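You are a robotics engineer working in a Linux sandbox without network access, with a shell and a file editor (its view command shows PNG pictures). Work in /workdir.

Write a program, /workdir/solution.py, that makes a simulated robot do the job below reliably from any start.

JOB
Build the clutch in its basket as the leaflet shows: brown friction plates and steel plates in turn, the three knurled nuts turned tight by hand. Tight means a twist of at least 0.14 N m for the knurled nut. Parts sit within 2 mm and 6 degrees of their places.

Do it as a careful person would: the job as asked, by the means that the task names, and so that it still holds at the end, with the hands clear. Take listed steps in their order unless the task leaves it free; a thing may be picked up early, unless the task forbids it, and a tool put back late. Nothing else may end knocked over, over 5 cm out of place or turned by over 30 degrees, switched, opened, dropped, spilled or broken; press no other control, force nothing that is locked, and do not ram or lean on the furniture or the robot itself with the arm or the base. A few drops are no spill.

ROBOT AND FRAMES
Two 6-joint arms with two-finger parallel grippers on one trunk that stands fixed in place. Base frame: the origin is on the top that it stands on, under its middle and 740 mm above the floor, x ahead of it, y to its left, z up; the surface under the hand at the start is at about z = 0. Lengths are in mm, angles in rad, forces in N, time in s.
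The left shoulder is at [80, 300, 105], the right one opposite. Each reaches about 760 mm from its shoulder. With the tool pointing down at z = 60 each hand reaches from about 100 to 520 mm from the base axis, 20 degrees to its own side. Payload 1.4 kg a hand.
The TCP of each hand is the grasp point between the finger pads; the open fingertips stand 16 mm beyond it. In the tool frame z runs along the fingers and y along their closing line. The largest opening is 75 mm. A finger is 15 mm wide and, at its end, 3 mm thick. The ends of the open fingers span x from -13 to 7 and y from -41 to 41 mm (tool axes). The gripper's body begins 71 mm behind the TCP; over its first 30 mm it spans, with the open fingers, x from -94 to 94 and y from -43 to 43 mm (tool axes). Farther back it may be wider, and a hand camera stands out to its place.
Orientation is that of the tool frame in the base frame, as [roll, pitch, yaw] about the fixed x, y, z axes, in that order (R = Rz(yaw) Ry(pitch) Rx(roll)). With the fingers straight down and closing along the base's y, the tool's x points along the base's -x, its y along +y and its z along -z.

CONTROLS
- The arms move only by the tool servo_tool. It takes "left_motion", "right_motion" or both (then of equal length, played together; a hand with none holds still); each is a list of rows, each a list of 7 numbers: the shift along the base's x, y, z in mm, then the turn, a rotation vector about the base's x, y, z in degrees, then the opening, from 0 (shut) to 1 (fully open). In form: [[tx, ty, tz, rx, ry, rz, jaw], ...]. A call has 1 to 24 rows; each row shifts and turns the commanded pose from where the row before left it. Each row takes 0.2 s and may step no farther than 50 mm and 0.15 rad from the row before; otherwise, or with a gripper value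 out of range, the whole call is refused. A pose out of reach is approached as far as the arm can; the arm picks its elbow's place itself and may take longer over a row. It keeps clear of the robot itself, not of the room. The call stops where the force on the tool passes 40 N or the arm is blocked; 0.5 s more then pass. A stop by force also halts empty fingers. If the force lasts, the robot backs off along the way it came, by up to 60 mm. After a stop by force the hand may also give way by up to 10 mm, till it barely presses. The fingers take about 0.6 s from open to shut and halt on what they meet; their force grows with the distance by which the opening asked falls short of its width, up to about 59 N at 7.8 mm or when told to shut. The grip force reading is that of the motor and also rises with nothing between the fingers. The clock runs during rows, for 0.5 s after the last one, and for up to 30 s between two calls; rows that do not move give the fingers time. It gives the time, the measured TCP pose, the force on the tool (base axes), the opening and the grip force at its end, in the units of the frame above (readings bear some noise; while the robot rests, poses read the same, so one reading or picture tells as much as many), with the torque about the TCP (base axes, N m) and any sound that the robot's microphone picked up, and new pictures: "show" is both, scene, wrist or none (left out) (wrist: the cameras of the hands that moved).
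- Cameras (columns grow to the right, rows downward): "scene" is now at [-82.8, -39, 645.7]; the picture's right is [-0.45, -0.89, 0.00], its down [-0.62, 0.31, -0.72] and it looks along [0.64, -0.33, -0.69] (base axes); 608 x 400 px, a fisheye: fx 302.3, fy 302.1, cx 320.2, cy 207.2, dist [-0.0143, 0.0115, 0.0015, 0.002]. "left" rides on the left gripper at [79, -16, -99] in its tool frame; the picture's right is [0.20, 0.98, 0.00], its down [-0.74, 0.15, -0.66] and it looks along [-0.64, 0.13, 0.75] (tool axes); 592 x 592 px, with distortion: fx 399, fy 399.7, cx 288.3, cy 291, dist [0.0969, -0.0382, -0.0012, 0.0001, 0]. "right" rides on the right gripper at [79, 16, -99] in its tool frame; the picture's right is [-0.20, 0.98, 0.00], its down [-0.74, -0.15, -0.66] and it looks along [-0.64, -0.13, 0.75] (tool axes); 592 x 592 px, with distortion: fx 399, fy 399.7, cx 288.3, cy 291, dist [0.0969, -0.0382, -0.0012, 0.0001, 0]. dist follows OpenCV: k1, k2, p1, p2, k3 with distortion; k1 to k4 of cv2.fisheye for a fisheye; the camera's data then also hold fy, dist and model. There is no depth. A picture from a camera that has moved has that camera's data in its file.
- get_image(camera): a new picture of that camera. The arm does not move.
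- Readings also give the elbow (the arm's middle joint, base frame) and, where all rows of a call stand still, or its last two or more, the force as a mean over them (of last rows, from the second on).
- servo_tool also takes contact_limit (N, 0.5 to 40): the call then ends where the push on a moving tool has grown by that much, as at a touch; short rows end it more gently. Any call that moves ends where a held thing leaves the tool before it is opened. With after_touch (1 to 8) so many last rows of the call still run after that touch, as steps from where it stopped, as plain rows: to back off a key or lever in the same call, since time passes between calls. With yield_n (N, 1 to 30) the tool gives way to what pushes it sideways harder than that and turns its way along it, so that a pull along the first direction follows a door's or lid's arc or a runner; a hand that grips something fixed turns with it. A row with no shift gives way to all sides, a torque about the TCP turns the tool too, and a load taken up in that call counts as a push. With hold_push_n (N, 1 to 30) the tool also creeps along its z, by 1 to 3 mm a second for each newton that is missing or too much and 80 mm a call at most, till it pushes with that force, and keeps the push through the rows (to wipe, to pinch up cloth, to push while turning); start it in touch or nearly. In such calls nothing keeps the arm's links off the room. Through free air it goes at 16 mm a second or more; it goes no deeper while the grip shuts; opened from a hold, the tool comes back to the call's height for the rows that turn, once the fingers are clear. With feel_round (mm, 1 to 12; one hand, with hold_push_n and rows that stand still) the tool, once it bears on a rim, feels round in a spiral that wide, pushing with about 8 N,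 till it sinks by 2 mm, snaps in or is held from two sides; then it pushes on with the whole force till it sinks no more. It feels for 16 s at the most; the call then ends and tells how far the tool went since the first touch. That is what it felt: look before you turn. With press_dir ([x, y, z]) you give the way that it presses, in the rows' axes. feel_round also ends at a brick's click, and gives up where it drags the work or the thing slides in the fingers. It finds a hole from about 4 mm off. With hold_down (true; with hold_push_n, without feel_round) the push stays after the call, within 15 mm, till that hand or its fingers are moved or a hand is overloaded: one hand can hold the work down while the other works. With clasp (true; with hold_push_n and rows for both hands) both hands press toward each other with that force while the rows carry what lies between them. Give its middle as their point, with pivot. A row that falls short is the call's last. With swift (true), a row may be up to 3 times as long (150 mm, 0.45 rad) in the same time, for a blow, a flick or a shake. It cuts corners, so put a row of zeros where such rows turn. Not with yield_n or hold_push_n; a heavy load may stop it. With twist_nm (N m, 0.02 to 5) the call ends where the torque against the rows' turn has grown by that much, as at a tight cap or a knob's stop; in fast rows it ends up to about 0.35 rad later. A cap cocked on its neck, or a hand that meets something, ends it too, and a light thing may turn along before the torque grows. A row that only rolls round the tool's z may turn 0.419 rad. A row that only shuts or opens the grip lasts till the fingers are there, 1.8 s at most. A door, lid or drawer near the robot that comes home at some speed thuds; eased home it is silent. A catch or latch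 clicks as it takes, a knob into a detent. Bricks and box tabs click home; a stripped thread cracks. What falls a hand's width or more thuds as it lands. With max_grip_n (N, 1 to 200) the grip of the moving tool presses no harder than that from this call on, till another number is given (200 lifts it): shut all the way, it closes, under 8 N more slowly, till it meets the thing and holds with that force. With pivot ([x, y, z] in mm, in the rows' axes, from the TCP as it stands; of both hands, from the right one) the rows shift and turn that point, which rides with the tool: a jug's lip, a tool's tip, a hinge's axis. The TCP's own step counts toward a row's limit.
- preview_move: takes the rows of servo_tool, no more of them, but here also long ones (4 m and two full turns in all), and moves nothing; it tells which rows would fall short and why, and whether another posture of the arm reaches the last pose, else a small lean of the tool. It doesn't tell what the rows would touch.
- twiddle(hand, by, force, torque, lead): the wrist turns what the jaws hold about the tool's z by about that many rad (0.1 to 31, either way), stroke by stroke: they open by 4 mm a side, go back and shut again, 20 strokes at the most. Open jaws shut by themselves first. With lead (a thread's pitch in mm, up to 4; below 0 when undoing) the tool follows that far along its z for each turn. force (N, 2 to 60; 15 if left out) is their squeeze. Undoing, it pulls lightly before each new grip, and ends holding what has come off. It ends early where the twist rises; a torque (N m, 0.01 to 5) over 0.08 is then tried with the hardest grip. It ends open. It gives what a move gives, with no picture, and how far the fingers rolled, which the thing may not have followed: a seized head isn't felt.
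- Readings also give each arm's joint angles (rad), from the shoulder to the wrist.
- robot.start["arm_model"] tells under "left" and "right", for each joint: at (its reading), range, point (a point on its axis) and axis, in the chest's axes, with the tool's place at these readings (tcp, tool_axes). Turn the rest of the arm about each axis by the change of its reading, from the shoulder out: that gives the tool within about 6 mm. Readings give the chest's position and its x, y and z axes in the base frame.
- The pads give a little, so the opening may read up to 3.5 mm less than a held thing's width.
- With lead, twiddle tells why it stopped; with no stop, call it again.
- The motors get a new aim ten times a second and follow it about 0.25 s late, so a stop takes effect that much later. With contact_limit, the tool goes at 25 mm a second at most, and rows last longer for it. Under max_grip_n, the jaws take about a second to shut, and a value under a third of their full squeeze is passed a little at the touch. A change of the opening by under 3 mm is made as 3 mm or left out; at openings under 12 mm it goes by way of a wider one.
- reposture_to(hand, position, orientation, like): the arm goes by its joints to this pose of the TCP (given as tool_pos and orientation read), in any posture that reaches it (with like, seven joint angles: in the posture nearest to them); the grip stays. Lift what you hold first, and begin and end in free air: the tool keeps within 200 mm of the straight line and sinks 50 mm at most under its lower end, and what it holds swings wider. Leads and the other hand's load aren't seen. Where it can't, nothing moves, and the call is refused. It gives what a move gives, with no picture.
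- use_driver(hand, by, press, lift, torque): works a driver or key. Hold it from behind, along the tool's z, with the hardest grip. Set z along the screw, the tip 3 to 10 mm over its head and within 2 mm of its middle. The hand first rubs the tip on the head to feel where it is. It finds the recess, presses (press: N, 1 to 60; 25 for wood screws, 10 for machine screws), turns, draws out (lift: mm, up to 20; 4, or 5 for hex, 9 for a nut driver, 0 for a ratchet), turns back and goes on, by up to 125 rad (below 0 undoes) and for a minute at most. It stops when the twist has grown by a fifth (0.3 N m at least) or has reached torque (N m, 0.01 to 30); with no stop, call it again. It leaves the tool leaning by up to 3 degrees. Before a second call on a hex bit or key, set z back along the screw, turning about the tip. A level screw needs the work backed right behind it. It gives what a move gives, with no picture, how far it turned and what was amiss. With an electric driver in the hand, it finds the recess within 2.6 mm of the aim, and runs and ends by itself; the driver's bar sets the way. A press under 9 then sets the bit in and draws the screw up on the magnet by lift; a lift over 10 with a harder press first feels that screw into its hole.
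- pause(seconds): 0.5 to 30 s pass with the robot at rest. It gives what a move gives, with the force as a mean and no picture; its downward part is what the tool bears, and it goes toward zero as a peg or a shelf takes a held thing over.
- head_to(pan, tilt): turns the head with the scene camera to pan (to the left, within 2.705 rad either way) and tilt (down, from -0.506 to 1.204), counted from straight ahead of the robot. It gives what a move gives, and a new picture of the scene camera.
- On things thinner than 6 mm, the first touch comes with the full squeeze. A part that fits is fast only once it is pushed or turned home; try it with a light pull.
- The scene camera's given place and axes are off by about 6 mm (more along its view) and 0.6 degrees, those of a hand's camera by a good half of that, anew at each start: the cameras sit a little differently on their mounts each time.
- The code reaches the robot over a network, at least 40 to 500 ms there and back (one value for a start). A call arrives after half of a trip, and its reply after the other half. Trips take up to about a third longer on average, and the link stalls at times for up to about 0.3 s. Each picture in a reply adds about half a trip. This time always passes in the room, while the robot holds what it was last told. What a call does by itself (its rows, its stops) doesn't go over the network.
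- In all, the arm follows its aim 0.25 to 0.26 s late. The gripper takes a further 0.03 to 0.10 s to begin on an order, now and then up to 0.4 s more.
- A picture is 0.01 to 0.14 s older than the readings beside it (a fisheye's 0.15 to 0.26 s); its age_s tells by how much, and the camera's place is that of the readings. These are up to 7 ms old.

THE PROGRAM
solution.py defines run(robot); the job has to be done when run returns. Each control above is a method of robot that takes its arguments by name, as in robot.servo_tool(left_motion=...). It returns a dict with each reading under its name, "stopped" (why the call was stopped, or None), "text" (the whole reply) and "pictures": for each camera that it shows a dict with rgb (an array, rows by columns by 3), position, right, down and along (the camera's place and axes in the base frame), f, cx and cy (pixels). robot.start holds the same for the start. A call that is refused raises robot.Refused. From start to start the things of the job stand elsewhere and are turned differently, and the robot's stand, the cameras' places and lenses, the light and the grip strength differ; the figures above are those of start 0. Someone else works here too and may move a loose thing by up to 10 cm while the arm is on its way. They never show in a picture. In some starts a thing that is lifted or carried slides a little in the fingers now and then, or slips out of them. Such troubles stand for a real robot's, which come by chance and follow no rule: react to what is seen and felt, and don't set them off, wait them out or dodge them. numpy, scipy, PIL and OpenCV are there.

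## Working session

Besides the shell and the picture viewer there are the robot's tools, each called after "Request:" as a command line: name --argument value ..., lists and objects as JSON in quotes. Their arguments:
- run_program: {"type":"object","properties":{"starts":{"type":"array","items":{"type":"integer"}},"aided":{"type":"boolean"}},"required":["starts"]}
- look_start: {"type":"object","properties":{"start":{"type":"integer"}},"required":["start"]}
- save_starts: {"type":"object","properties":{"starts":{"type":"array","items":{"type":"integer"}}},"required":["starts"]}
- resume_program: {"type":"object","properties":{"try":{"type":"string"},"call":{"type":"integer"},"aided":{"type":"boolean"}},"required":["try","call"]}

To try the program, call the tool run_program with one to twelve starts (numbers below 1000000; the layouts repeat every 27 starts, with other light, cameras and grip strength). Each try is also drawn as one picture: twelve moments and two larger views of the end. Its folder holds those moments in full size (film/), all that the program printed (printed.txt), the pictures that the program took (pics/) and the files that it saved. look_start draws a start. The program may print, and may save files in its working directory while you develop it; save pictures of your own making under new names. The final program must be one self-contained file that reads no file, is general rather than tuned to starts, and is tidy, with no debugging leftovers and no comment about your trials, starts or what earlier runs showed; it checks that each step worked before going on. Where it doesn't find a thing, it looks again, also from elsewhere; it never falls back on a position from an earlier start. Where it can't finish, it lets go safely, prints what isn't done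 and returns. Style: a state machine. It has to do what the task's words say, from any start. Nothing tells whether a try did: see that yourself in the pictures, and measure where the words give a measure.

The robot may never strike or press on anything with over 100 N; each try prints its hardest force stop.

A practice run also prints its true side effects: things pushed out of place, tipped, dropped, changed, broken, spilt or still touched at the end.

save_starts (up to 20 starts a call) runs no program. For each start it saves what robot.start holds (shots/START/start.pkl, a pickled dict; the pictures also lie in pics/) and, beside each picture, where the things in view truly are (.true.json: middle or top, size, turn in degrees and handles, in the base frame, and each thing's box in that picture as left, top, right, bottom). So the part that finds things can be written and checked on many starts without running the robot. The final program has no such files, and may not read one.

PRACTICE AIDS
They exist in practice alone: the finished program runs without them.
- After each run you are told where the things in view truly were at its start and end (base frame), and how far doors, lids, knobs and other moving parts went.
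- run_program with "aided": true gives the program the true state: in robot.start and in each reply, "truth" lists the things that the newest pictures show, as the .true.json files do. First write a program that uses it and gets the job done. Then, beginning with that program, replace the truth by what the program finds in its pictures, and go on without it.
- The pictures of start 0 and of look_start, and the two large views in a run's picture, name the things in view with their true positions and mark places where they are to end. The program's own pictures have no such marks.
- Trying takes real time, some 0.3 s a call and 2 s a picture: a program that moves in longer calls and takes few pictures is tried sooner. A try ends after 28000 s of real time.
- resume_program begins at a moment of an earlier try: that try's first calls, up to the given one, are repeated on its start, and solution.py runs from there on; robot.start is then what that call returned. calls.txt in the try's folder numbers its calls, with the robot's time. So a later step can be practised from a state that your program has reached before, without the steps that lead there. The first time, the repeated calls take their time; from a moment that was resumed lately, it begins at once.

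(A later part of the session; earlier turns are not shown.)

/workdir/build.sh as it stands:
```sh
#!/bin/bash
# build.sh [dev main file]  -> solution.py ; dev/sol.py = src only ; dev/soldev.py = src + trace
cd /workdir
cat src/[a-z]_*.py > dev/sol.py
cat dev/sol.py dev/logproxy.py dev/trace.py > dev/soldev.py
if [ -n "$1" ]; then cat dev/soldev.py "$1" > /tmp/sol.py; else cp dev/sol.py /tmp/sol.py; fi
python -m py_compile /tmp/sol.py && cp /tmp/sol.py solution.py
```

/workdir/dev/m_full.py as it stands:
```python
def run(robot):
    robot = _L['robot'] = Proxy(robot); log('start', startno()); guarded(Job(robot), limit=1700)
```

```bash
cd /workdir && cat src/e_plan.py
```

```text
# ---------------------------------------------------------------- room to move

FINGER = finger_shape(0)
BODY = box((-94, 10), (-45, 45), (-71, -180))
CAMERA = np.array([79.0, 0, -99])
FLIP = pose(rx(pi))
SPANS = np.linspace(0, 1, 10)[:, None]
HOVER = 45.0
SIGHT = 440.0                   # how far a hand's camera makes out the parts


def camera_body(sign):
    axes = np.array([[-0.2 * sign, 0.98, 0], [-0.74, -0.15 * sign, -0.66], [-0.64, -0.13 * sign, 0.75]])
    return np.vstack([box((-20, 20), (-18, 22), (0, -24)) @ axes + CAMERA + [0, 16 * sign, 0],
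                      box((8, 12), (-20, 20), (-90, -150))])


HAND_CORNERS = {sign: [BODY, camera_body(sign)] for sign in (1, -1)}
HAND_FACES = {sign: [faces(c) for c in corners] for sign, corners in HAND_CORNERS.items()}


def outside(hulls, P):
    """How far each point lies outside the nearest of some convex hulls."""
    return np.min([(planes[:, :3] @ P.T + planes[:, 3:]).max(0) for planes in hulls], axis=0)


def finger_room(P, narrow, wide):
    """How far each point (tool frame) is from the fingers as they go from one opening to another."""
    y = np.abs(P[:, 1]) - narrow / 2
    y = np.where(y < 1.4, y, np.maximum(y - (wide - narrow) / 2, 1.4))
    return outside(FINGER.blocks[:3], np.c_[P[:, 0], y, P[:, 2]])


def meets_itself(arm, q):
    """Whether the arm is at the end of a joint's range, or its hand too near its own foot, upper arm or trunk."""
    joints, T = arm.chain(q)
    if np.any(q < LOWEST - 0.01) or np.any(q > HIGHEST + 0.01) or (joints[3] - arm.foot) @ rz(arm.sign * q[0])[:, 0] < 75:
        return True
    if any(apart(q, refused) < 35 for refused in arm.refused):
        return True
    if norm(joints[3, :2]) < 240:
        trunk = np.outer(joints[3, 2] - 150 + 200 * SPANS, UP)
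        if norm(joints[3, :2]) < 115 or outside(HAND_FACES[arm.sign], apply(inv(T), trunk)).min() < 80:
            return True
    if norm((T[:3, 3] - arm.foot)[:2]) > 250:
        return False
    foot, upper_arm = (apply(inv(T), P) for P in (arm.foot - SPANS * 105 * UP, joints[0] + SPANS * (joints[1] - joints[0])))
    body, camera = ([planes] for planes in HAND_FACES[arm.sign])
    gaps = (outside(body, np.vstack([foot, upper_arm])).min() - 65, outside(camera, foot).min() - 46,
            outside(camera, upper_arm).min() - 42, finger_room(foot, 60, 60).min() - 76)
    return min(gaps) < 0


class Space:
    """Points on all that an arm must keep clear of; they lie close together round the place of work."""

    def __init__(self, solids, work=None):
        clouds = []
        for shape, T in solids:
            centre, radius = shape.size()
            step, pad = (15, 7) if radius > 170 else (7, 1.5)
            P = apply(T, shape.skin(step))
            if work is not None and radius <= 170 and norm(apply(T, centre) - work) < radius + 70:
                fine = apply(T, shape.skin(2))
                fine = fine[(norm(fine - work, axis=1) < 70) & (fine[:, 2] > work[2] - 20)]
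                clouds.append(np.c_[fine, np.zeros(len(fine))])
                P = P[norm(P - work, axis=1) > 66]
            clouds.append(np.c_[P, np.full(len(P), pad)])
        cloud = np.vstack(clouds)
        self.points, self.pads = cloud[cloud[:, 2] > 0.5, :3], cloud[cloud[:, 2] > 0.5, 3]
        self.tree = cKDTree(self.points)
        self.tall = cKDTree(self.points[self.points[:, 2] > 60])

    def near(self, T, centre, radius):
        found = self.tree.query_ball_point(apply(T, centre), radius)
        return apply(inv(T), self.points[found]), self.pads[found]

    def room(self, arm, q, narrow, wide):
        return -50.0 if meets_itself(arm, q) else self.clearance(arm, q, narrow, wide)

    def clearance(self, arm, q, narrow, wide, load=None):
        """How near the arm comes to anything at the readings q, with its fingers between two openings."""
        T, joints = arm.tool(q), arm.joints(q)
        links = [a + SPANS * (b - a) for a, b in zip(joints, joints[1:])]
        rooms = [apply(T, np.vstack(HAND_CORNERS[arm.sign]))[:, 2].min() - 1,
                 apply(T, box((-5, 7), (-wide / 2 - 2.8, wide / 2 + 2.8), (16,)))[:, 2].min() + 2.5,
                 self.tall.query(np.vstack(links), distance_upper_bound=120)[0].min() - 50]
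        P, pads = self.near(T, [-20, 0, -20], 105)
        if len(P):
            rooms.append((finger_room(P, narrow, wide) - pads).min())
        P, pads = self.near(T, [0, 0, -120], 150)
        if len(P):
            rooms.append((outside(HAND_FACES[arm.sign], P) - pads).min() - 3)
        if load is not None:
            kind, held = load
            P, pads = self.near(T @ held, [0, 0, 0], kind.radius + 50)
            rooms.append((T @ held)[2, 3] - kind.half - kind.radius * sin(radians(tilt(T @ held))))
            rooms.append(norm((T @ held)[:3, 3] - arm.base()) - kind.radius - 55)
            if len(P):
                reach = kind.radius + (6.5 if kind is FRICTION else 0)
                rooms.append((np.maximum(norm(P[:, :2], axis=1) - reach, np.abs(P[:, 2]) - kind.half) - pads).min())
        return min(rooms)

    def clear(self, arm, q, p):
        """Whether the hand's camera has a free line of sight to p."""
        eye = (arm.tool(q) @ arm.mount)[:3, 3]
        line = eye + np.outer(np.linspace(0, 1 - 70 / norm(p - eye), 25), p - eye)
        return self.tree.query(line)[0].min() > 14

    def route(self, arm, goal, load=None):
        """Joint readings that lead from where the arm is to the goal, clear of everything."""
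        def room(q):
            return self.clearance(arm, q, *sorted((arm.width, arm.width if load else arm.jaw)), load)

        def free(a, b):
            """Near its ends a route may be as cramped as they are."""
            for q in arm.between(a, b, 20):
                need = min([margin] + [spare - 1.5 + 0.12 * apart(q, end) for end, spare in ends])
                if room(q) < need or (meets_itself(arm, q) and min(apart(q, start), apart(q, goal)) > 50):
                    return False
            return True

        start = arm.q
        ends = [(start, room(start)), (goal, room(goal))]
        ways = [[]] + [[raised(arm, start, h), raised(arm, goal, h)] for h in (30, 60, 100, 150)]
        ways += [[raised(arm, start, h), folded(start[0]), folded(goal[0]), raised(arm, goal, k)]
                 for h, k in product((60, 0), repeat=2)]
        for margin in (22, 9):
            for way in ways:
                if all(free(a, b) for a, b in zip([start] + way, way + [goal])):
                    return way + [goal]
            way = explore(start, goal, free)
            if way:
                return way
        raise NoWay('the %s arm finds no free way' % arm.hand)


def apart(a, b):
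    """About how many millimetres lie between two postures."""
    return norm((a - b) * [400, 400, 300, 200, 200, 80], axis=-1)


def explore(start, goal, free):
    """Grows trees of free moves from both ends till they meet; gives the postures after the start, or None."""
    rng, trees = np.random.default_rng(1), ([[start]], [[goal]])
    for k in range(700):
        turn = rng.uniform(min(start[0], goal[0]) - 0.5, max(start[0], goal[0]) + 0.5)
        aim = folded(turn) + rng.normal(size=6) * [0, 0.45, 0.45, 0.25, 0.15, 0.9] + rng.uniform() * np.array([0, 0.7, -0.4, -0.3, 0, 0])
        tree, other = trees[k % 2], trees[1 - k % 2]
        way = min(tree, key=lambda w: apart(w[-1], aim))
        q = way[-1] + (aim - way[-1]) * min(1, rng.uniform(40, 200) / apart(aim, way[-1]))
        if not free(way[-1], q):
            continue
        tree.append(way + [q])
        back = min(other, key=lambda w: apart(w[-1], q))
        if free(q, back[-1]):
            way, short = (tree[-1] + back[::-1])[::-1 if k % 2 else 1], []
            while len(way) > 1:
                way = way[next((n for n in range(len(way) - 1, 1, -1) if free(way[0], way[n])), 1):]
                short.append(way[0])
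            return short
    return None


def folded(turn):
    """Joint readings with the hand drawn in, high over the table."""
    return np.array([turn, -0.55, 1.85, 1.42, pi / 2, 0.0])


def raised(arm, q, height):
    """Joint readings with the fingertips that much higher. Near full stretch the elbow keeps its bend, and the tool leans."""
    tool = arm.tool(q)
    straight = arm.solve(lifted(tool, height)) if q[2] > 0.85 else None
    if straight is not None:
        return straight
    tip = apply(tool, 14 * UP) - arm.base()
    lean = height / max(norm(tip[:2]) - 20, 150)
    return q + [0, -lean, 0, min(-lean * (tip[2] + height / 2) / 250, HIGHEST[3] - q[3]), 0, 0]


def viewpoints(arm, space, p, distances, rolls, margin):
    """Joint readings at which the hand's camera sees p in front of the fingers; the near and steep ones first."""
    sight = arm.mount[:3, :3] @ unit([0, -0.33, 1])
    options = []
    for pitch, roll, distance in product(range(-36, 61, 12), rolls, distances):
        R = arm.facing(p, pitch, roll)[:3, :3]
        cost = abs(pitch + 10) + abs(roll) / 5 + distance / 2 + 150 * max((R @ sight)[2] + 0.7, 0)
        options.append((cost, pose(R, p - R @ (arm.mount[:3, 3] + distance * sight))))
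    for _, tool in sorted(options, key=lambda o: o[0]):
        q = arm.solve(tool, 0.08)
        if q is not None and space.room(arm, q, OPEN, OPEN) > margin and space.clear(arm, q, p):
            yield q


def covered(arm, q, P):
    """Which points the hand's camera would see well at the readings q."""
    X = apply(inv(arm.tool(q) @ arm.mount), P)
    u, v = (X[:, :2] / np.maximum(X[:, 2:], 1)).T
    beside_fingers = (np.abs(u) < 0.6) & (v > -0.6) & (v < -0.12)
    return (norm(X, axis=1) < SIGHT - 60) & (beside_fingers | ((np.abs(u) < 0.24) & (np.abs(v) < 0.25)))


def outlooks(arm, space, cells, variant):
    """Joint readings that have stretches of the given cells in view; each variant views them in another way."""
    distance, rolls = ((290, (0, 45, -45, 100, -100)), (240, (50, -50, 105, -105)), (260, (-75, 75, 20)))[variant % 3]
    cells = cells[norm((cells - arm.base())[:, :2], axis=1) < 780]
    places = cells[np.unique(cells[:, :2] // 70, axis=0, return_index=True)[1]]
    return [q for p in places for q in islice(viewpoints(arm, space, p, [distance], rolls, 25), 1)]


# ---------------------------------------------------------------- grips

@dataclass(eq=False)
class Grip:
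    held: np.ndarray            # the part's pose in the tool frame
    width: float                # the opening on the part
    loose: float                # the opening that just frees it
    cost: float = 0.0
    sink: float = 0.5           # how much deeper the tool is sent; for a shallow bite, onto what bears the part

    @property
    def slant(self):
        """Degrees between the tool and the part's axis."""
        return 180 - tilt(self.held)

    @property
    def squeeze(self):
        return OPEN if self.loose < self.width else 0.0


def grips(kind):
    """The ways to hold a kind of part: round its waist, or a ring from inside or by its wall."""
    if kind.waist:
        turns = range(0, kind.fold, 10) if kind.fold else [0]
        spots = [(a, 0, 2 * kind.waist[0], 2 * kind.waist[0] + 9, 0) for a in turns]
    elif kind is FRICTION:
        spots = [(a, 0, 69, 61, 0) for a in range(0, 60, 10)] + [(0, y, 19, 28, 2) for y in (-48, 48)]
    else:
        spots = [(0, y, 16, 25, 0) for y in (-43, 43)]
    widest = 50 if kind in PLATES else 90 if kind.either_way else 175
    slants = [s for a in [0, 8, 15, 22, 30, 36, 41, 45, 49, 53, 60, 75, 90, 105, 120, 135, 150, 165] if a <= widest
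              for s in {a, -a}]
    found = []
    for slant, (rank, bite), (turn, y, width, loose, cost) in product(slants, enumerate(kind.bites), spots):
        if kind is FRICTION:
            if not y and abs(slant) > (0 if rank else 15):
                continue
            cost += rank * (0.5 if y else 7.5)
        R = ry(-radians(slant)) @ DOWN
        pad = np.array([0.5 + np.clip(4.2 * sin(radians(slant)), -3, 3), 0, 12.3])
        below = -((np.array([[-5, 0, 16], [7, 0, 16]]) - pad) @ R.T)[:, 2].min()
        height = kind.half - bite + below
        if abs(slant) > 55:
            height, pad = kind.waist[1] + 2 * rank, pad - [0, 0, 1]
        tool = pose(rz(radians(turn))) @ pose(R, np.array([0, y, height]) - R @ pad)
        if kind in PLATES:
            cost += 25 * max(0.45 - unit(apply(tool, CAMERA))[2], 0)
        found.append(Grip(inv(tool), width, loose, cost + 1.5 * rank, 2.0 if bite < 3.7 else 0.5))
    return found


GRIPS = {kind: grips(kind) for kind in PLATES + SMALL}


def likenesses(kind, T, toward):
    """The poses in which a part looks as it does at T. A round one's begin with the x axis level, or toward a bearing."""
    found = []
    for S in [T, T @ FLIP] if kind.either_way else [T]:
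        if kind.either_way and S[2, 2] < -0.5:
            continue
        if not kind.fold:
            level = np.cross(UP, S[:3, 2]) if 8 < tilt(S) < 172 else np.cross(UP, toward)
            local = S[:3, :3].T @ level
            S = S @ pose(rz(np.arctan2(local[1], local[0]) - pi / 2))
        found += [S @ pose(rz(radians(a))) for a in range(0, 360, kind.fold or 15)]
    return found


@dataclass
class Goal:
    """Where a part is to be let go."""
    T: np.ndarray
    entry: float = 0.0          # how much higher it first meets something
    hover: float = HOVER        # how much higher it is clear of everything
    fall: float = 0.0           # how much higher it may be let go
    cost: float = 0.0
    seat: bool = False          # its place in the clutch, not a spot on the table


@dataclass
class Plan:
    cost: float
    arm: Arm
    grip: Grip
    take: np.ndarray            # the part's pose as it is taken
    goal: Goal
    put: np.ndarray             # the part's pose as it is let go


def posture_cost(arm, q):
    near_limit = np.maximum(0.2 - np.minimum(q - LOWEST, HIGHEST - q), 0)
    return 0.5 * q[5] ** 2 + 2 * (q[4] - pi / 2) ** 2 + 40 * (near_limit ** 2).sum() + 50 * max(0.9 - q[2], 0) ** 2


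def cramped(room):
    return np.inf if room < 0.3 else 0.6 * max(4 - room, 0) ** 2


def screwing(arm, nut, held, step=0.1):
    """Joint readings, step rad apart, that screw a held nut down from its pose as far as the arm can turn it."""
    path, back = [], inv(held)
    for a in np.arange(0, 4.3, step):
        q = arm.solve(nut @ pose(rz(-a), (0, 0, -PITCH * a / (2 * pi))) @ back, 0.05)
        if q is None or (path and abs(q[5] - path[-1][5]) > 1):
            break
        path.append(q)
    return path


def widest_stroke(arm, nut):
    """The grip on a nut and the turn to begin with that let the arm turn it farthest at a time."""
    options = product([g for g in GRIPS[NUT] if g.slant < 16 and not g.cost], [pose(rz(a)) for a in np.arange(0, 2 * pi, 0.15)])
    grip, turn = max(options, key=lambda o: len(screwing(arm, nut @ o[1], o[0].held, 0.15)) - o[0].slant / 4)
    return lifted(grip.held, 1.5), turn


def best_put(arm, kind, grip, goal, space):
    """The cost and the pose of the best way to let a gripped part go at a goal."""
    options = []
    for T in likenesses(kind, goal.T, goal.T[:3, 3] - arm.base()):
        tool = T @ inv(grip.held)
        q = arm.solve(tool) if tool[2, 2] < -0.45 else None
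        if q is not None and (not goal.seat or arm.solve(lifted(tool, goal.hover), 0.02) is not None):
            short = max(12 - len(screwing(arm, T, grip.held, 0.25)), 0) if goal.seat and kind is NUT else 0
            options.append((posture_cost(arm, q) + 0.3 * short ** 2, T))
    best = np.inf, None
    for cost, T in sorted(options, key=lambda o: o[0])[:10]:
        for fall in np.arange(0, goal.fall + 0.1, 1.5):
            q = arm.solve(lifted(T @ inv(grip.held), fall))
            if cost + 0.5 * fall >= best[0] or q is None:
                break
            room = space.room(arm, q, *sorted((grip.width, grip.loose))) + (1.5 if goal.fall else 0)
            if cost + 0.5 * fall + cramped(room) < best[0]:
                best = cost + 0.5 * fall + cramped(room), lifted(T, fall)
    return best


def make_plan(arm, part, goals, solids, bound=np.inf):
    """The cheapest way for an arm to bring a part to one of the goals, if one is cheaper than bound."""
    kind, here = part.kind, Space(solids, part.p)
    poses = likenesses(kind, part.T, part.p - arm.base())
    own = kind.shape.skin(2)
    options = []
    for grip in GRIPS[kind]:
        least = grip.cost + min(goal.cost + slant_cost(kind, grip, goal) for goal in goals)
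        for T in poses if least < bound else []:
            tool = T @ inv(grip.held)
            q = arm.solve(tool, 0.02) if tool[2, 2] < -0.5 and abs(tool[2, 1]) < 0.5 else None
            if q is not None and all(norm(gap(tool, bad) / [4, 4, 2, .2, .2, .2]) > 1 for bad in part.barred):
                cost = posture_cost(arm, q) + 5 * (1 + tool[2, 2]) + 12 * tool[2, 1] ** 2
                options.append((least + cost, grip.cost + cost, grip, T, q))
    best, puts, spaces = None, {}, {}
    for least, cost, grip, T, q in sorted(options, key=lambda o: o[0]):
        if least >= bound:
            break
        if puts.get(grip, (0,))[0] + cost >= bound:
            continue
        if kind in PLATES and finger_room(apply(grip.held, own), grip.loose, grip.loose).min() < 1.5:
            puts[grip] = np.inf, None, None
            continue
        openings = sorted((grip.width, grip.loose))
        cost += cramped(here.room(arm, q, *openings))
        if cost >= bound or min(here.room(arm, raised(arm, q, h), *openings) for h in (12, 28, HOVER)) < 0.3:
            continue
        if grip not in puts:
            puts[grip] = np.inf, None, None
            for k, goal in enumerate(goals):
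                extra = goal.cost + slant_cost(kind, grip, goal)
                if extra < min(puts[grip][0], bound):
                    if k not in spaces:
                        spaces[k] = Space(solids, goal.T[:3, 3])
                    put_cost, put = best_put(arm, kind, grip, goal, spaces[k])
                    if put_cost + extra < puts[grip][0]:
                        puts[grip] = put_cost + extra, goal, put
        if cost + puts[grip][0] < bound:
            bound = cost + puts[grip][0]
            best = Plan(bound, arm, grip, T, *puts[grip][1:])
    return best


def slant_cost(kind, grip, goal):
    """Parts go into the clutch best with the tool along their axis; a nut has to be turned that way."""
    if not goal.seat:
        return grip.slant / 40 if tilt(goal.T) < 45 else 0
    if grip.slant > (16 if kind is NUT else 42):
        return np.inf
    return grip.slant / (1 if kind is NUT else 10 if kind in (FRICTION, STEEL) else 4)


def renew(plan, part, solids):
    """Fits a plan to where its part has been seen since; tells whether the plan still holds."""
    arm, grip = plan.arm, plan.grip
    take = min(likenesses(part.kind, part.T, part.p - arm.base()), key=lambda T: norm(gap(plan.take, T)[3:]))
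    if not part.kind.fold:
        take = pose(swing(plan.take[:3, 2], take[:3, 2]) @ plan.take[:3, :3], part.p)
    q, d = arm.solve(take @ inv(grip.held), 0.0), gap(plan.take, take)
    if q is None or norm(d[:3]) > 14 or norm(d[3:]) > radians(12):
        return False
    plan.take, space = take, Space(solids, part.p)
    return min(space.room(arm, raised(arm, q, h), *sorted((grip.width, grip.loose))) for h in (0, 12, 28)) > 0


def raking(arm, part, solids):
    """Tool poses that set the shut fingertips down behind a part's top and draw it toward the arm, or None."""
    space, skin = Space(solids, part.p), apply(part.T, part.kind.shape.skin(2))
    inward, riding = (arm.base() - part.p) * [1, 1, 0], skin + UP * (16 if part.kind in PLATES else 3.5)
    options = []
    for angle in radians(np.arange(-60, 61, 15)):
        way = rz(angle) @ unit(inward)
        gaps = np.array([space.tree.query(riding + s * way)[0].min() for s in range(0, 140, 5)])
        free = 5 * np.argmax(np.r_[gaps < min(2.5, gaps[0] - 0.5), True]) - 12
        lengths = {min(length, free) for length in (130, 80, 45, 20) if free > 10}
        for share, pitch, roll, beyond, length in product((1, 0.5, 0), (44, 50, 56, 62), (90, -90), (10, 6, 2, -3), lengths):
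            gain = min(length * cos(angle), max(norm(inward) - 590, 30))
            cost = 50 * abs(angle) * (1.3 - share) + 5 * (10 - beyond) + abs(pitch - 52) + length / 20 - 0.7 * gain
            options.append((cost, share * angle, pitch, roll, beyond, length * way))
    for _, turn, pitch, roll, beyond, way in sorted(options, key=lambda o: o[0]):
        R, out, slope = rz(turn) @ arm.facing(part.p, pitch, roll)[:3, :3], rz(turn) @ -unit(inward), np.tan(radians(80 - pitch))
        ahead, beside = (skin - part.p) @ out, (skin - part.p) @ np.cross(UP, out)
        edge = skin[np.argmax(np.where((ahead < 20) & (np.abs(beside) < 4), skin[:, 2] + slope * ahead, -99))]
        tip = edge + beyond * out - np.clip(slope * beyond, 0, edge[2]) * UP
        touch = pose(R, tip - R @ [-2, -2.8 * np.sign(R[2, 1]), 16])
        path = [arm.solve(pose(None, share * way) @ touch, 0.0) for share in np.linspace(0, 1, 7)]
        if all(q is not None and space.room(arm, q, 0, 0) > 2 for q in path):
            return touch, pose(None, way) @ touch
    return None
```

```bash
cd /workdir && sed -i "s/if 'file' not in k and a and a\[0\] == 'Trouble:':/if 'file' not in k and a and isinstance(a[0], str) and a[0] == 'Trouble:':/" dev/trace.py && ./build.sh dev/m_full.py && cat dev/cl.py && python dev/cl.py 019_start92 286 294 | cut -c1-330; python dev/cl.py 019_start89 236 244 | cut -c1-330
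```

```text
import sys; sys.path.insert(0,'/workdir/dev')
from replay import *
run=sys.argv[1]
for i in range(int(sys.argv[2]),int(sys.argv[3])+1):
    nm,kw,r=calls(run)[i]
    h='right' if 'right_motion' in kw else 'left'
    rows=np.array(kw.get(h+'_motion',[[0]*7]))
    print(i,nm,len(rows),rows[:,:6].sum(0),'jaw %.0f'%(rows[-1,6]*75),{k:v for k,v in kw.items() if 'motion' not in k},end=' ')
    if isinstance(r,dict): print(np.array(r[h+'_tool_pos']),np.array(r[h+'_orientation']),r[h+'_width'],r[h+'_ft_force'],r['stopped'],r.get('sound') or '',[(k,r[k]) for k in r if 'reach' in k])
    else: print(r)
286 servo_tool 24 [459.29 358.66  -7.65  -0.1   -6.86  47.9 ] jaw 29 {} [ 482.8 -207.   179.5] [2.87 0.15 2.17] 29.4 [-8.5, -1.5, -3.8] None  []
287 servo_tool 8 [ -67.48  232.04 -101.15   -1.03   10.33   12.97] jaw 29 {} [416.6  25.2  81.3] [3.01 0.03 2.4 ] 29.4 [-0.2, 0.3, 0.4] None  []
288 servo_tool 1 [0. 0. 0. 0. 0. 0.] jaw 29 {'show': 'wrist'} [416.6  25.2  81.4] [3.01 0.03 2.4 ] 29.4 [-1.4, -0.3, -1.7] None  []
289 servo_tool 3 [  1.4    0.78 -33.86  -2.37   3.06  -0.08] jaw 29 {} [418.1  27.2  48.4] [3.08 0.01 2.4 ] 29.4 [-7.0, -5.7, -1.4] None  []
290 servo_tool 3 [  0.13  -0.36 -14.49  -0.05  -0.04   0.06] jaw 29 {} [418.8  26.9  32.4] [3.08 0.01 2.4 ] 29.4 [0.8, -0.2, 1.2] None  []
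291 servo_tool 1 [-0.32 -0.55  1.74 -0.   -0.09  0.16] jaw 29 {} [417.8  27.   31.7] [3.08 0.02 2.41] 29.4 [9.9, 6.9, 1.1] None  []
292 servo_tool 1 [ 0.38 -0.62  1.82  0.1  -0.02 -0.16] jaw 29 {} [418.3  25.7  31.3] [3.09 0.01 2.41] 29.4 [1.6, 0.6, -0.8] None  []
293 servo_tool 6 [-0.05 -0.19 44.97 -0.   -0.   -0.  ] jaw 29 {} [417.7  26.2  81.3] [3.07 0.02 2.41] 29.4 [-7.2, -6.2, -3.5] None  []
294 servo_tool 13 [  0.69 100.31   6.9    0.45 -35.95  93.24] jaw 29 {} [419.1 123.5  87. ] [-3.08  0.52 -2.16] 29.4 [-7.9, -9.7, -3.1] None  []
236 servo_tool 1 [0. 0. 0. 0. 0. 0.] jaw 24 {'show': 'wrist'} [ 479.9 -291.7   75. ] [3.11 0.04 2.08] 24.5 [1.3, -0.2, 0.1] None  []
237 servo_tool 3 [  0.35   1.31 -30.51  -0.07   0.13   0.05] jaw 24 {} [ 478.4 -290.6   42.9] [3.12 0.04 2.08] 24.5 [2.5, -0.2, 1.1] None  []
238 servo_tool 1 [ 0.88  1.14 -0.12  0.05 -0.03 -0.02] jaw 24 {} [ 478.1 -288.9   42.9] [3.12 0.04 2.08] 24.5 [-3.5, -0.3, -1.9] None  []
239 servo_tool 1 [ 1.07 -0.04 -0.13  0.01 -0.05 -0.1 ] jaw 24 {} [ 479.6 -288.3   42.8] [3.12 0.04 2.08] 24.5 [-2.8, 0.4, -0.7] None  []
240 servo_tool 3 [  0.13  -0.26 -16.59   0.01  -0.03  -0.05] jaw 24 {} [ 481.5 -287.9   27.3] [3.12 0.04 2.08] 24.5 [0.3, 0.0, 0.7] None  []
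241 servo_tool 1 [-1.32 -1.06  0.11 -0.01  0.07 -0.13] jaw 24 {} [ 478.8 -287.9   23.4] [3.12 0.04 2.07] 24.5 [0.9, -1.3, -0.1] None  []
242 servo_tool 1 [ 0.54 -0.98  2.45 -0.03 -0.12  0.19] jaw 24 {} [ 478.1 -288.1   23.9] [3.12 0.03 2.07] 24.5 [0.6, 0.1, -2.5] None  []
243 servo_tool 6 [-0.24  0.17 45.03  0.   -0.    0.  ] jaw 24 {} [ 480.3 -288.7   70.7] [3.12 0.04 2.07] 24.5 [7.1, -0.4, 0.6] None  []
244 servo_tool 20 [ -3.52  -1.31   2.65  -4.48   1.63 135.  ] jaw 24 {} [ 478.4 -290.    75.4] [-3.1   0.01 -1.85] 24.5 [8.7, 0.5, 1.6] None  []
```

```bash
cd /workdir && cat src/g_world.py
```

```text
# ---------------------------------------------------------------- what is known of the bench

CELLS = plan_grid(BENCH[0] + 10, BENCH[1], 20, 4).reshape(-1, 3)
PALM = Shape().block(BODY)


def in_clutch(part):
    return norm(part.p[:2]) < 62 and part.p[2] > 25


def lies_on(a, b):
    """Whether part a would be moved if part b were lifted."""
    if a is b or norm((a.p - b.p)[:2]) > a.kind.radius + b.kind.radius + 25:
        return False
    A, B = (apply(part.T, part.kind.shape.skin(2)) for part in (a, b))
    over, under = (P[cKDTree(Q[:, :2]).query(P[:, :2], distance_upper_bound=2.5)[0] < 9] for P, Q in ((A, B), (B, A)))
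    if not len(over):
        return False
    if a.kind in SMALL and b.kind in PLATES and tilt(a.T) > 12:
        return over[:, 2].max() > under[:, 2].min()
    if b.kind in SMALL and a.kind in PLATES and tilt(b.T) > 12:
        return under[:, 2].max() <= over[:, 2].min()
    return over[:, 2].mean() > under[:, 2].mean()


def refit(view, part, cov):
    """Fits a part near its known pose; a fit from farther off counts only if it is clearly better."""
    best, kind = Fit(part.T), part.kind
    trials = [(part.T, sigmas, 0.015) for sigmas in ((1.5, 1, 0.7), (3, 2, 1.5, 1, 0.7), (6, 4, 2.5, 1.5, 1, 0.7))]
    if kind in SMALL and not kind.either_way:
        trials.append((part.T @ FLIP, (6, 4, 2.5, 1.5, 1, 0.7), 0.04))
    for T, sigmas, margin in trials:
        fit = rating(view, kind, view.fit(kind.shape, T, cov, sigmas=sigmas, but=part), part)
        if fit.score > best.score + margin:
            best = fit
    if kind.fold and best.score:
        turns = [best.T @ pose(rz(radians(a))) for a in np.linspace(0, kind.fold, 12, endpoint=False)]
        T = max(turns, key=lambda T: agreement(view, kind.shape, T, part))
        fit = best if T is turns[0] else rating(view, kind, view.fit(kind.shape, T, cov, but=part), part)
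        if fit.score > best.score + 0.015:
            best = fit
    return best


def sits(part, seat, proud=0.0):
    """Whether a part is seen in its seat; a small one's height and lean show less exactly than a plate's."""
    height, lean = (2.5, 7) if part.kind in SMALL else (1.7, 4.5)
    off, upright = part.p - seat[:3, 3], min(tilt(part.T), 180 - tilt(part.T) if part.kind.either_way else 180)
    return norm(off[:2]) < 2 and -height < off[2] < height + proud and upright < lean


def grounded(view, kind, T, floor):
    """Slides a small part's pose along the line of sight till it rests on what lies under it."""
    skin, ray = apply(T, kind.shape.skin(2)), unit(T[:3, 3] - view.eye)
    low = skin[skin[:, 2].argmin()]
    under = floor[(norm(floor[:, :2] - low[:2], axis=1) < 3) & (floor[:, 2] < low[2] + 4), 2]
    air = min(low[2], low[2] - max(under, default=0.0), key=abs)
    return pose(None, -ray * air / ray[2]) @ T if kind in SMALL and abs(air) < 4 and leaning(T) else T


class World:
    """The arms, the fixture and the parts, as the pictures have shown them."""

    def __init__(self, robot):
        self.robot = robot
        self.right, self.left = self.arms = Arm(robot, 'right'), Arm(robot, 'left')
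        self.fixture, self.furniture, self.parts = Fixture(), [], []
        self.ghosts = []                        # parts that have turned out to be none
        self.load = self.held = None            # the part in the hand, and its pose in the tool frame
        self.seen = np.zeros(len(CELLS), bool)

    def loose(self, kind=None):
        return [p for p in self.parts if not p.built and p is not self.load and kind in (None, p.kind)]

    def solids(self, arm, *but):
        """All that an arm has to keep clear of."""
        columns = [(ARM_COLUMN, pose(None, other.base() * [1, 1, 0])) for other in self.arms if other is not arm]
        parts = [(p.kind.shape, p.T) for p in self.parts if p not in but and p is not self.load]
        return self.fixture.members + self.furniture + columns + parts

    def floor(self, *but):
        """Points on all that lies or stands on the table."""
        solids = self.solids(None, *but)
        return np.vstack([apply(T, shape.skin(4 if shape.size()[1] < 170 else 15)) for shape, T in solids])

    def likely(self, rounds):
        """The cells worth searching: first those round the fixture, later all."""
        x, y = np.abs(CELLS[:, :2] - (50, 0)).T
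        near = ((x < 260) & (y < 520)) | (rounds > 1)
        taken = np.abs(CELLS[:, :2]).max(1) < 66
        for shape, T in self.furniture + [(ARM_COLUMN, pose(None, arm.base() * [1, 1, 0])) for arm in self.arms]:
            if shape is not ARM_PLATE:
                taken |= shape.hides(apply(inv(T), 1e4 * UP), apply(inv(T), CELLS), 5)
        return near & ~taken

    def spots(self, arm, part, R, cost=0.0):
        """Bare places within easy reach of the right arm, where an arm could put a part down.

        R is the part's turn there, with x pointing away from the right arm's base.
        """
        kind, floor = part.kind, self.floor(part)
        places = [(*cell[:2], resting(kind, R, 0)) for cell in CELLS[self.seen & on_bench(CELLS, 80)]]
        spare = cKDTree(floor[:, :2]).query(np.reshape(places, (-1, 3))[:, :2])[0] - kind.radius - 6 * (kind is FRICTION)
        for at in STANDS if kind in PLATES else []:
            gaps = [norm(p.p[:2] - at) - p.kind.radius for p in self.parts if p is not part]
            places, spare = places + [(*at, 12 + kind.half)], np.r_[spare, min(gaps + [999]) - kind.radius]
        places = np.reshape(places, (-1, 3))
        own, right = (norm((places - a.base())[:, :2], axis=1) for a in (arm, self.right))
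        costs = ((right - 320) / 70) ** 2 + (np.maximum(own - 400, 0) / 60) ** 2 + norm(places - part.p, axis=1) / 150
        costs += np.maximum(45 - spare, 0) / 8 + np.where(spare < (8 if kind in PLATES else 18), np.inf, 0)
        costs[norm((places - part.p)[:, :2], axis=1) < 45] = np.inf
        goals = []
        while len(goals) < 3 and len(costs) and costs.min() < np.inf:
            best = costs.argmin()
            x, y, _ = places[best] - self.right.base()
            goals.append(Goal(pose(rz(np.arctan2(y, x)) @ R, places[best]), fall=9, cost=cost + costs[best]))
            costs[norm(places - places[best], axis=1) < 70] = np.inf
        return goals

    # -- the scene camera

    def find_bench(self):
        """Finds the fixture and the leaflet, turning the head where the first picture doesn't show them."""
        picture = self.robot.start['pictures']['scene']
        for pan in (-0.4, 0.1, -0.8, None):
            view = View(picture)
            fit = find_fixture(view)
            if fit.score > 0.36 and fit.count > 500:
                break
            if pan is None:
                raise Trouble('the basket is not to be seen')
            picture = self.robot.head_to(pan=pan, tilt=0.9)['pictures']['scene']
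        view.T = inv(fit.T) @ view.T
        stand = inv(pose(swing(fit.T[:3, 2], UP) @ fit.T[:3, :3], fit.T[:3, 3] * [1, 1, 0]))
        self.furniture = [(WALL, pose()), (BINS, pose()), (POLE, stand), (LEAFLET, find_leaflet(view).T)]
        for arm in self.arms:
            arm.stand = stand
            self.furniture.append((ARM_PLATE, stand @ pose(None, arm.foot * [1, 1, 0])))

    # -- the hands' cameras

    def find_mount(self, arm, picture):
        """Finds where the camera sits on the hand from where its picture shows the fingers."""
        view = View(picture)
        guesses = [pose(None, depth * view.T[:3, 2]) @ arm.reading for depth in range(-12, 13, 4)]
        fit = view.search(finger_shape(arm.width), guesses, spread(7, 7, 0.35, 0.35), 40)
        arm.mount = inv(fit.T if fit.score > 0.4 else arm.reading) @ view.T
        return fit.score > 0.6

    def stage(self, view, arm):
        """Gives a hand's picture its camera's true pose and the solids that stand in it."""
        tool = arm.tool()
        if self.load:
            self.load.T = tool @ self.held
        view.T = tool @ arm.mount
        view.solids = [(arm, finger_shape(arm.width), tool), (arm, PALM, tool)]
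        view.solids += [(self.fixture, shape, T) for shape, T in self.fixture.members]
        view.solids += [(part, part.kind.shape, part.T) for part in self.parts]
        view.solids += [(self, shape, T) for shape, T in self.furniture]
        view.solids += [(self, ARM_FOOT if a is arm else ARM_COLUMN, pose(None, a.base() * [1, 1, 0])) for a in self.arms]

    def fixture_in(self, view, arm, cov):
        """Fits the fixture to a hand's picture, searching as widely as the arm's errors call for."""
        own = self.fixture
        if not arm.calibrated:
            draws = np.random.default_rng(0).multivariate_normal(np.zeros(6), cov, 16)
            slid = sorted((view.slide(own, nudge(pose(), d), 90, own) for d in draws), key=lambda f: -f.score)
            fits = [view.fit(own, f.T, cov, pose(), (6, 4, 4, 2.5, 1.5, 1, 0.7), own) for f in slid[:4]]
            return max(fits, key=lambda f: f.score)
        middle = view.ground(view.centre * [1, 0.7], 20)
        A = np.c_[np.eye(3), np.cross(np.eye(3), middle).T]
        doubt = np.sqrt(np.trace(A @ cov @ A.T)) * view.scale(middle)
        fit = view.fit(own, pose(), cov, but=own)
        if fit.count and fit.score < 0.45:
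            wider = view.fit(own, view.slide(own, pose(), int(3 * doubt) + 3, own).T, cov, pose(), but=own)
            fit = max(fit, wider, key=lambda f: f.score)
        return fit

    def follow_basket(self, view):
        """Notes how the basket has turned on its base, with all that is built into it."""
        own = self.fixture
        fit = view.fit(BASKET, own.basket, spread(0.5, 0.3, 0.2, 2), but=own)
        if fit.score > 0.4 and fit.count > 250:
            turn = pose(rz(gap(own.basket, fit.T)[5]))
            own.basket = turn @ own.basket
            for part in self.parts:
                part.T = turn @ part.T if part.built else part.T

    def look(self, arm):
        """Takes a picture with a hand's camera, and corrects the arm's errors by the fixture in it."""
        view = View(arm.play([], 0, show='wrist')['pictures'][arm.hand])
        for again in (True, False):
            self.stage(view, arm)
            J, cov, before = arm.sensitivity(), arm.cov, arm.tool()
            fit = self.fixture_in(view, arm, J @ cov @ J.T)
            if fit.score < 0.36 or fit.count < (100 if arm.calibrated else 500):
                return view
            arm.learn(J, fit)
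            arm.calibrated = True
            if not again or norm(gap(before, arm.tool())[:3]) < 4:
                break
            arm.cov = cov
        self.stage(view, arm)
        if view.scale(HUB_TOP * UP) > 1.5:
            self.follow_basket(view)
            self.stage(view, arm)
        return view

    def revisit(self, view, part):
        """Fits a known part anew, and forgets it if it is plainly not there; tells whether it is in doubt."""
        kind, scale = part.kind, view.scale(part.p)
        shown = view.shows(apply(part.T, kind.shape.skin(4)), part).mean()
        if shown < 0.4 or scale < view.focal[0] / SIGHT:
            return False
        level = not leaning(part.T, 4)
        cov = spread(3, 0.1, 0.5, 8) if level and kind in SMALL else spread(3, 0.7, 2, 3) if level else spread(3, 2, 4, 4)
        fit = refit(view, part, cov)
        if fit.score < FOUND + 0.1:
            wider = rating(view, kind, view.search(kind.shape, [part.T], cov, int(7 * scale), part, True), part)
            fit = max(fit, wider, key=lambda f: f.score)
        if level and kind in SMALL and fit.count and not in_clutch(part):
            fit = self.relevel(view, part, fit, cov)
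        closer = scale * shown > 1.25 * part.sure
        if fit.score > FOUND + (0.08 if closer and shown > 0.7 else 0):
            if scale * shown > 0.75 * part.sure:
                part.T = fit.T if level else grounded(view, kind, fit.T, self.floor(part))
                part.sure, part.score = scale * shown, fit.score
            part.view = view.given
        elif shown > 0.7 and (scale * shown > 0.6 * part.sure or fit.score < 0.15):
            self.parts.remove(part)
        doubted = part in self.parts and kind in SMALL and closer and fit.score < CLEAR and not in_clutch(part)
        view.solids = [s for s in view.solids if s[0] is not part]
        view.solids += [(part, kind.shape, part.T)] * (part in self.parts and not doubted)
        return doubted

    def relevel(self, view, part, fit, cov):
        """Tries a small part's fit on each height that it could stand on along the line of sight."""
        kind, pixel = part.kind, view.project(fit.T[:3, 3])
        heights = [resting(kind, fit.T[:3, :3], z) for z in levels(view, kind, pixel, self.floor(part))]
        others = [pose(fit.T[:3, :3], view.ground(pixel, z)) for z in heights if abs(z - fit.T[2, 3]) > 1.5]
        fits = [rating(view, kind, view.fit(kind.shape, T, cov, but=part), part) for T in others]
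        bonus = 0.04 if len(others) < len(heights) else -0.04
        return max([fit] + fits, key=lambda f: f.score + bonus * (f is fit))

    def discover(self, view, doubted):
        """Adds the parts that a picture shows and that are not known yet, or that it shows to be otherwise."""
        def add(kind, fit):
            if fit.score < FOUND:
                return
            fit.T = grounded(view, kind, fit.T, floor)
            p, skin = fit.T[:3, 3], apply(fit.T, kind.shape.skin(4))
            shown = view.shows(skin).mean()
            for part in [part for part in doubted if norm(np.cross(part.p - p, unit(p - view.eye))) < 11]:
                same = part.kind is kind and part.view is view.given and norm(part.p - p) < 2 and abs(tilt(part.T) - tilt(fit.T)) < 8
                if same or (part.view is view.given and fit.score < part.score + 0.01):
                    return
                self.parts = [other for other in self.parts if other is not part]
            rivals = self.parts + [ghost for ghost in self.ghosts if ghost.kind is kind]
            twin = any((part.kind in SMALL) == (kind in SMALL) and norm(part.p - p) < 11 for part in rivals)
            if shown > 0.35 and not twin and skin[:, 2].min() > -4 and (kind in SMALL or skin[:, 2].min() < 20):
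                self.parts.append(Part(kind, fit.T, view.scale(p) * shown, view.given, fit.score))
                view.solids.append((self.parts[-1], kind.shape, fit.T))

        def wanted(kind):
            return sum(p.built for p in self.parts if p.kind is kind) < kind.count

        floor = self.floor()
        for p in ring_places(view, 14) if any(map(wanted, PLATES)) else []:
            known = any(part.kind in PLATES and norm((part.p - p)[:2]) < 25 for part in self.parts)
            if not known and norm(p[:2]) > 60 and view.shows(hoop(pose(None, p), 45)).mean() > 0.33:
                add(*plate_at(view, p))
        floor = self.floor(*doubted)
        for colour, kinds in (('red', [SPRING]), ('yellow', [NUT]), ('metal', [BEARING, PIN, RETAINER])):
            kinds = list(filter(wanted, kinds))
            for pixel, mask in blobs(view, colour) if kinds else []:
                add(*small_part_at(view, kinds, pixel, mask, floor))

    def weed(self):
        """Drops the poorer of two parts in one place, and those that fit poorly where a kind seems to have too many."""
        for a, b in combinations(sorted(self.loose(), key=lambda p: -p.score * p.sure), 2):
            if norm(a.p - b.p) < 6 and (a.kind in SMALL) == (b.kind in SMALL) and a in self.parts and b in self.parts:
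                self.parts.remove(b)
        for kind in PLATES + SMALL:
            loose = sorted(self.loose(kind), key=lambda p: -p.score)
            accounted = sum(p.kind is kind for p in self.parts) - len(loose)
            for part in loose[max(kind.count - accounted, 0):]:
                if part.score < FOUND + 0.12:
                    self.parts.remove(part)

    def perceive(self, arm):
        """Looks, and brings what is known of the loose parts up to date."""
        view = self.look(arm)
        self.discover(view, [part for part in sorted(self.loose(), key=lambda p: -p.p[2]) if self.revisit(view, part)])
        self.weed()
        near = norm(CELLS - view.eye, axis=1) < SIGHT - 50
        near[near] = view.framed(view.project(CELLS[near]), 25)
        view.solids = [s for s in view.solids if s[1] not in (STAND, RACK, FRICTION.shape, STEEL.shape)]
        self.seen[near] |= view.shows(CELLS[near])
        return view

    def forget(self, part, radius):
        """Gives a part up, and with it what was known of the bench round it."""
        self.parts = [p for p in self.parts if p is not part]
        self.seen[norm((CELLS - part.p)[:, :2], axis=1) < radius] = False

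    def weigh(self, view, arm):
        """Finds how the part lies in the fingers; tells whether it is there."""
        part, tool = self.load, arm.tool()
        frame = np.kron(np.eye(2), tool[:3, :3])
        sizes = [2, 1.2, 2, 3, 5, 3] if part.kind in PLATES else [2, 0.5, 2, 2, 6, 2]
        cov = frame @ np.diag(np.r_[sizes[:3], radians(sizes[3:])] ** 2) @ frame.T
        fit = refit(view, part, cov)
        if fit.score < 0.55:
            pad = pose(None, (0, 0, 12))
            guesses = [tool @ pad @ pose(ry(radians(a))) @ inv(pad) @ self.held for a in (0, -8, 8, -17, 17, -28, 28, -42, 42)]
            wider = rating(view, part.kind, view.search(part.kind.shape, guesses, cov, 28, but=part), part)
            fit = wider if wider.score > fit.score + 0.04 else fit
        if fit.score < 0.33:
            return False
        slid = max(norm(np.cross(fit.T[:3, 3] - part.p, unit(part.p - view.eye))) - 1.2, 0)
        part.T = view.ranged(fit.T, part.p, np.diag(0.5 + slid ** 2 * np.array([0.3, 0.3, 3]))) if part.kind in SMALL else fit.T
        self.held = inv(tool) @ part.T
        return True

    def seated(self, view, part, seat):
        """Finds how a part lies that has been let go over its seat."""
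        part.T, cov = seat, spread(1.5, 2, 2, 3)
        fit = refit(view, part, cov)
        for height in (-3, 3, 7, 12, 18) if fit.score < 0.55 else ():
            other = rating(view, part.kind, view.fit(part.kind.shape, lifted(seat, height), cov, but=part), part)
            fit = other if other.score > fit.score + 0.04 else fit
        part.T = view.ranged(fit.T, seat[:3, 3], spread(0.5, 1.5, 0, 0)) if part.kind in SMALL else fit.T
        part.sure, part.view, part.score = view.scale(part.p), view.given, fit.score
```

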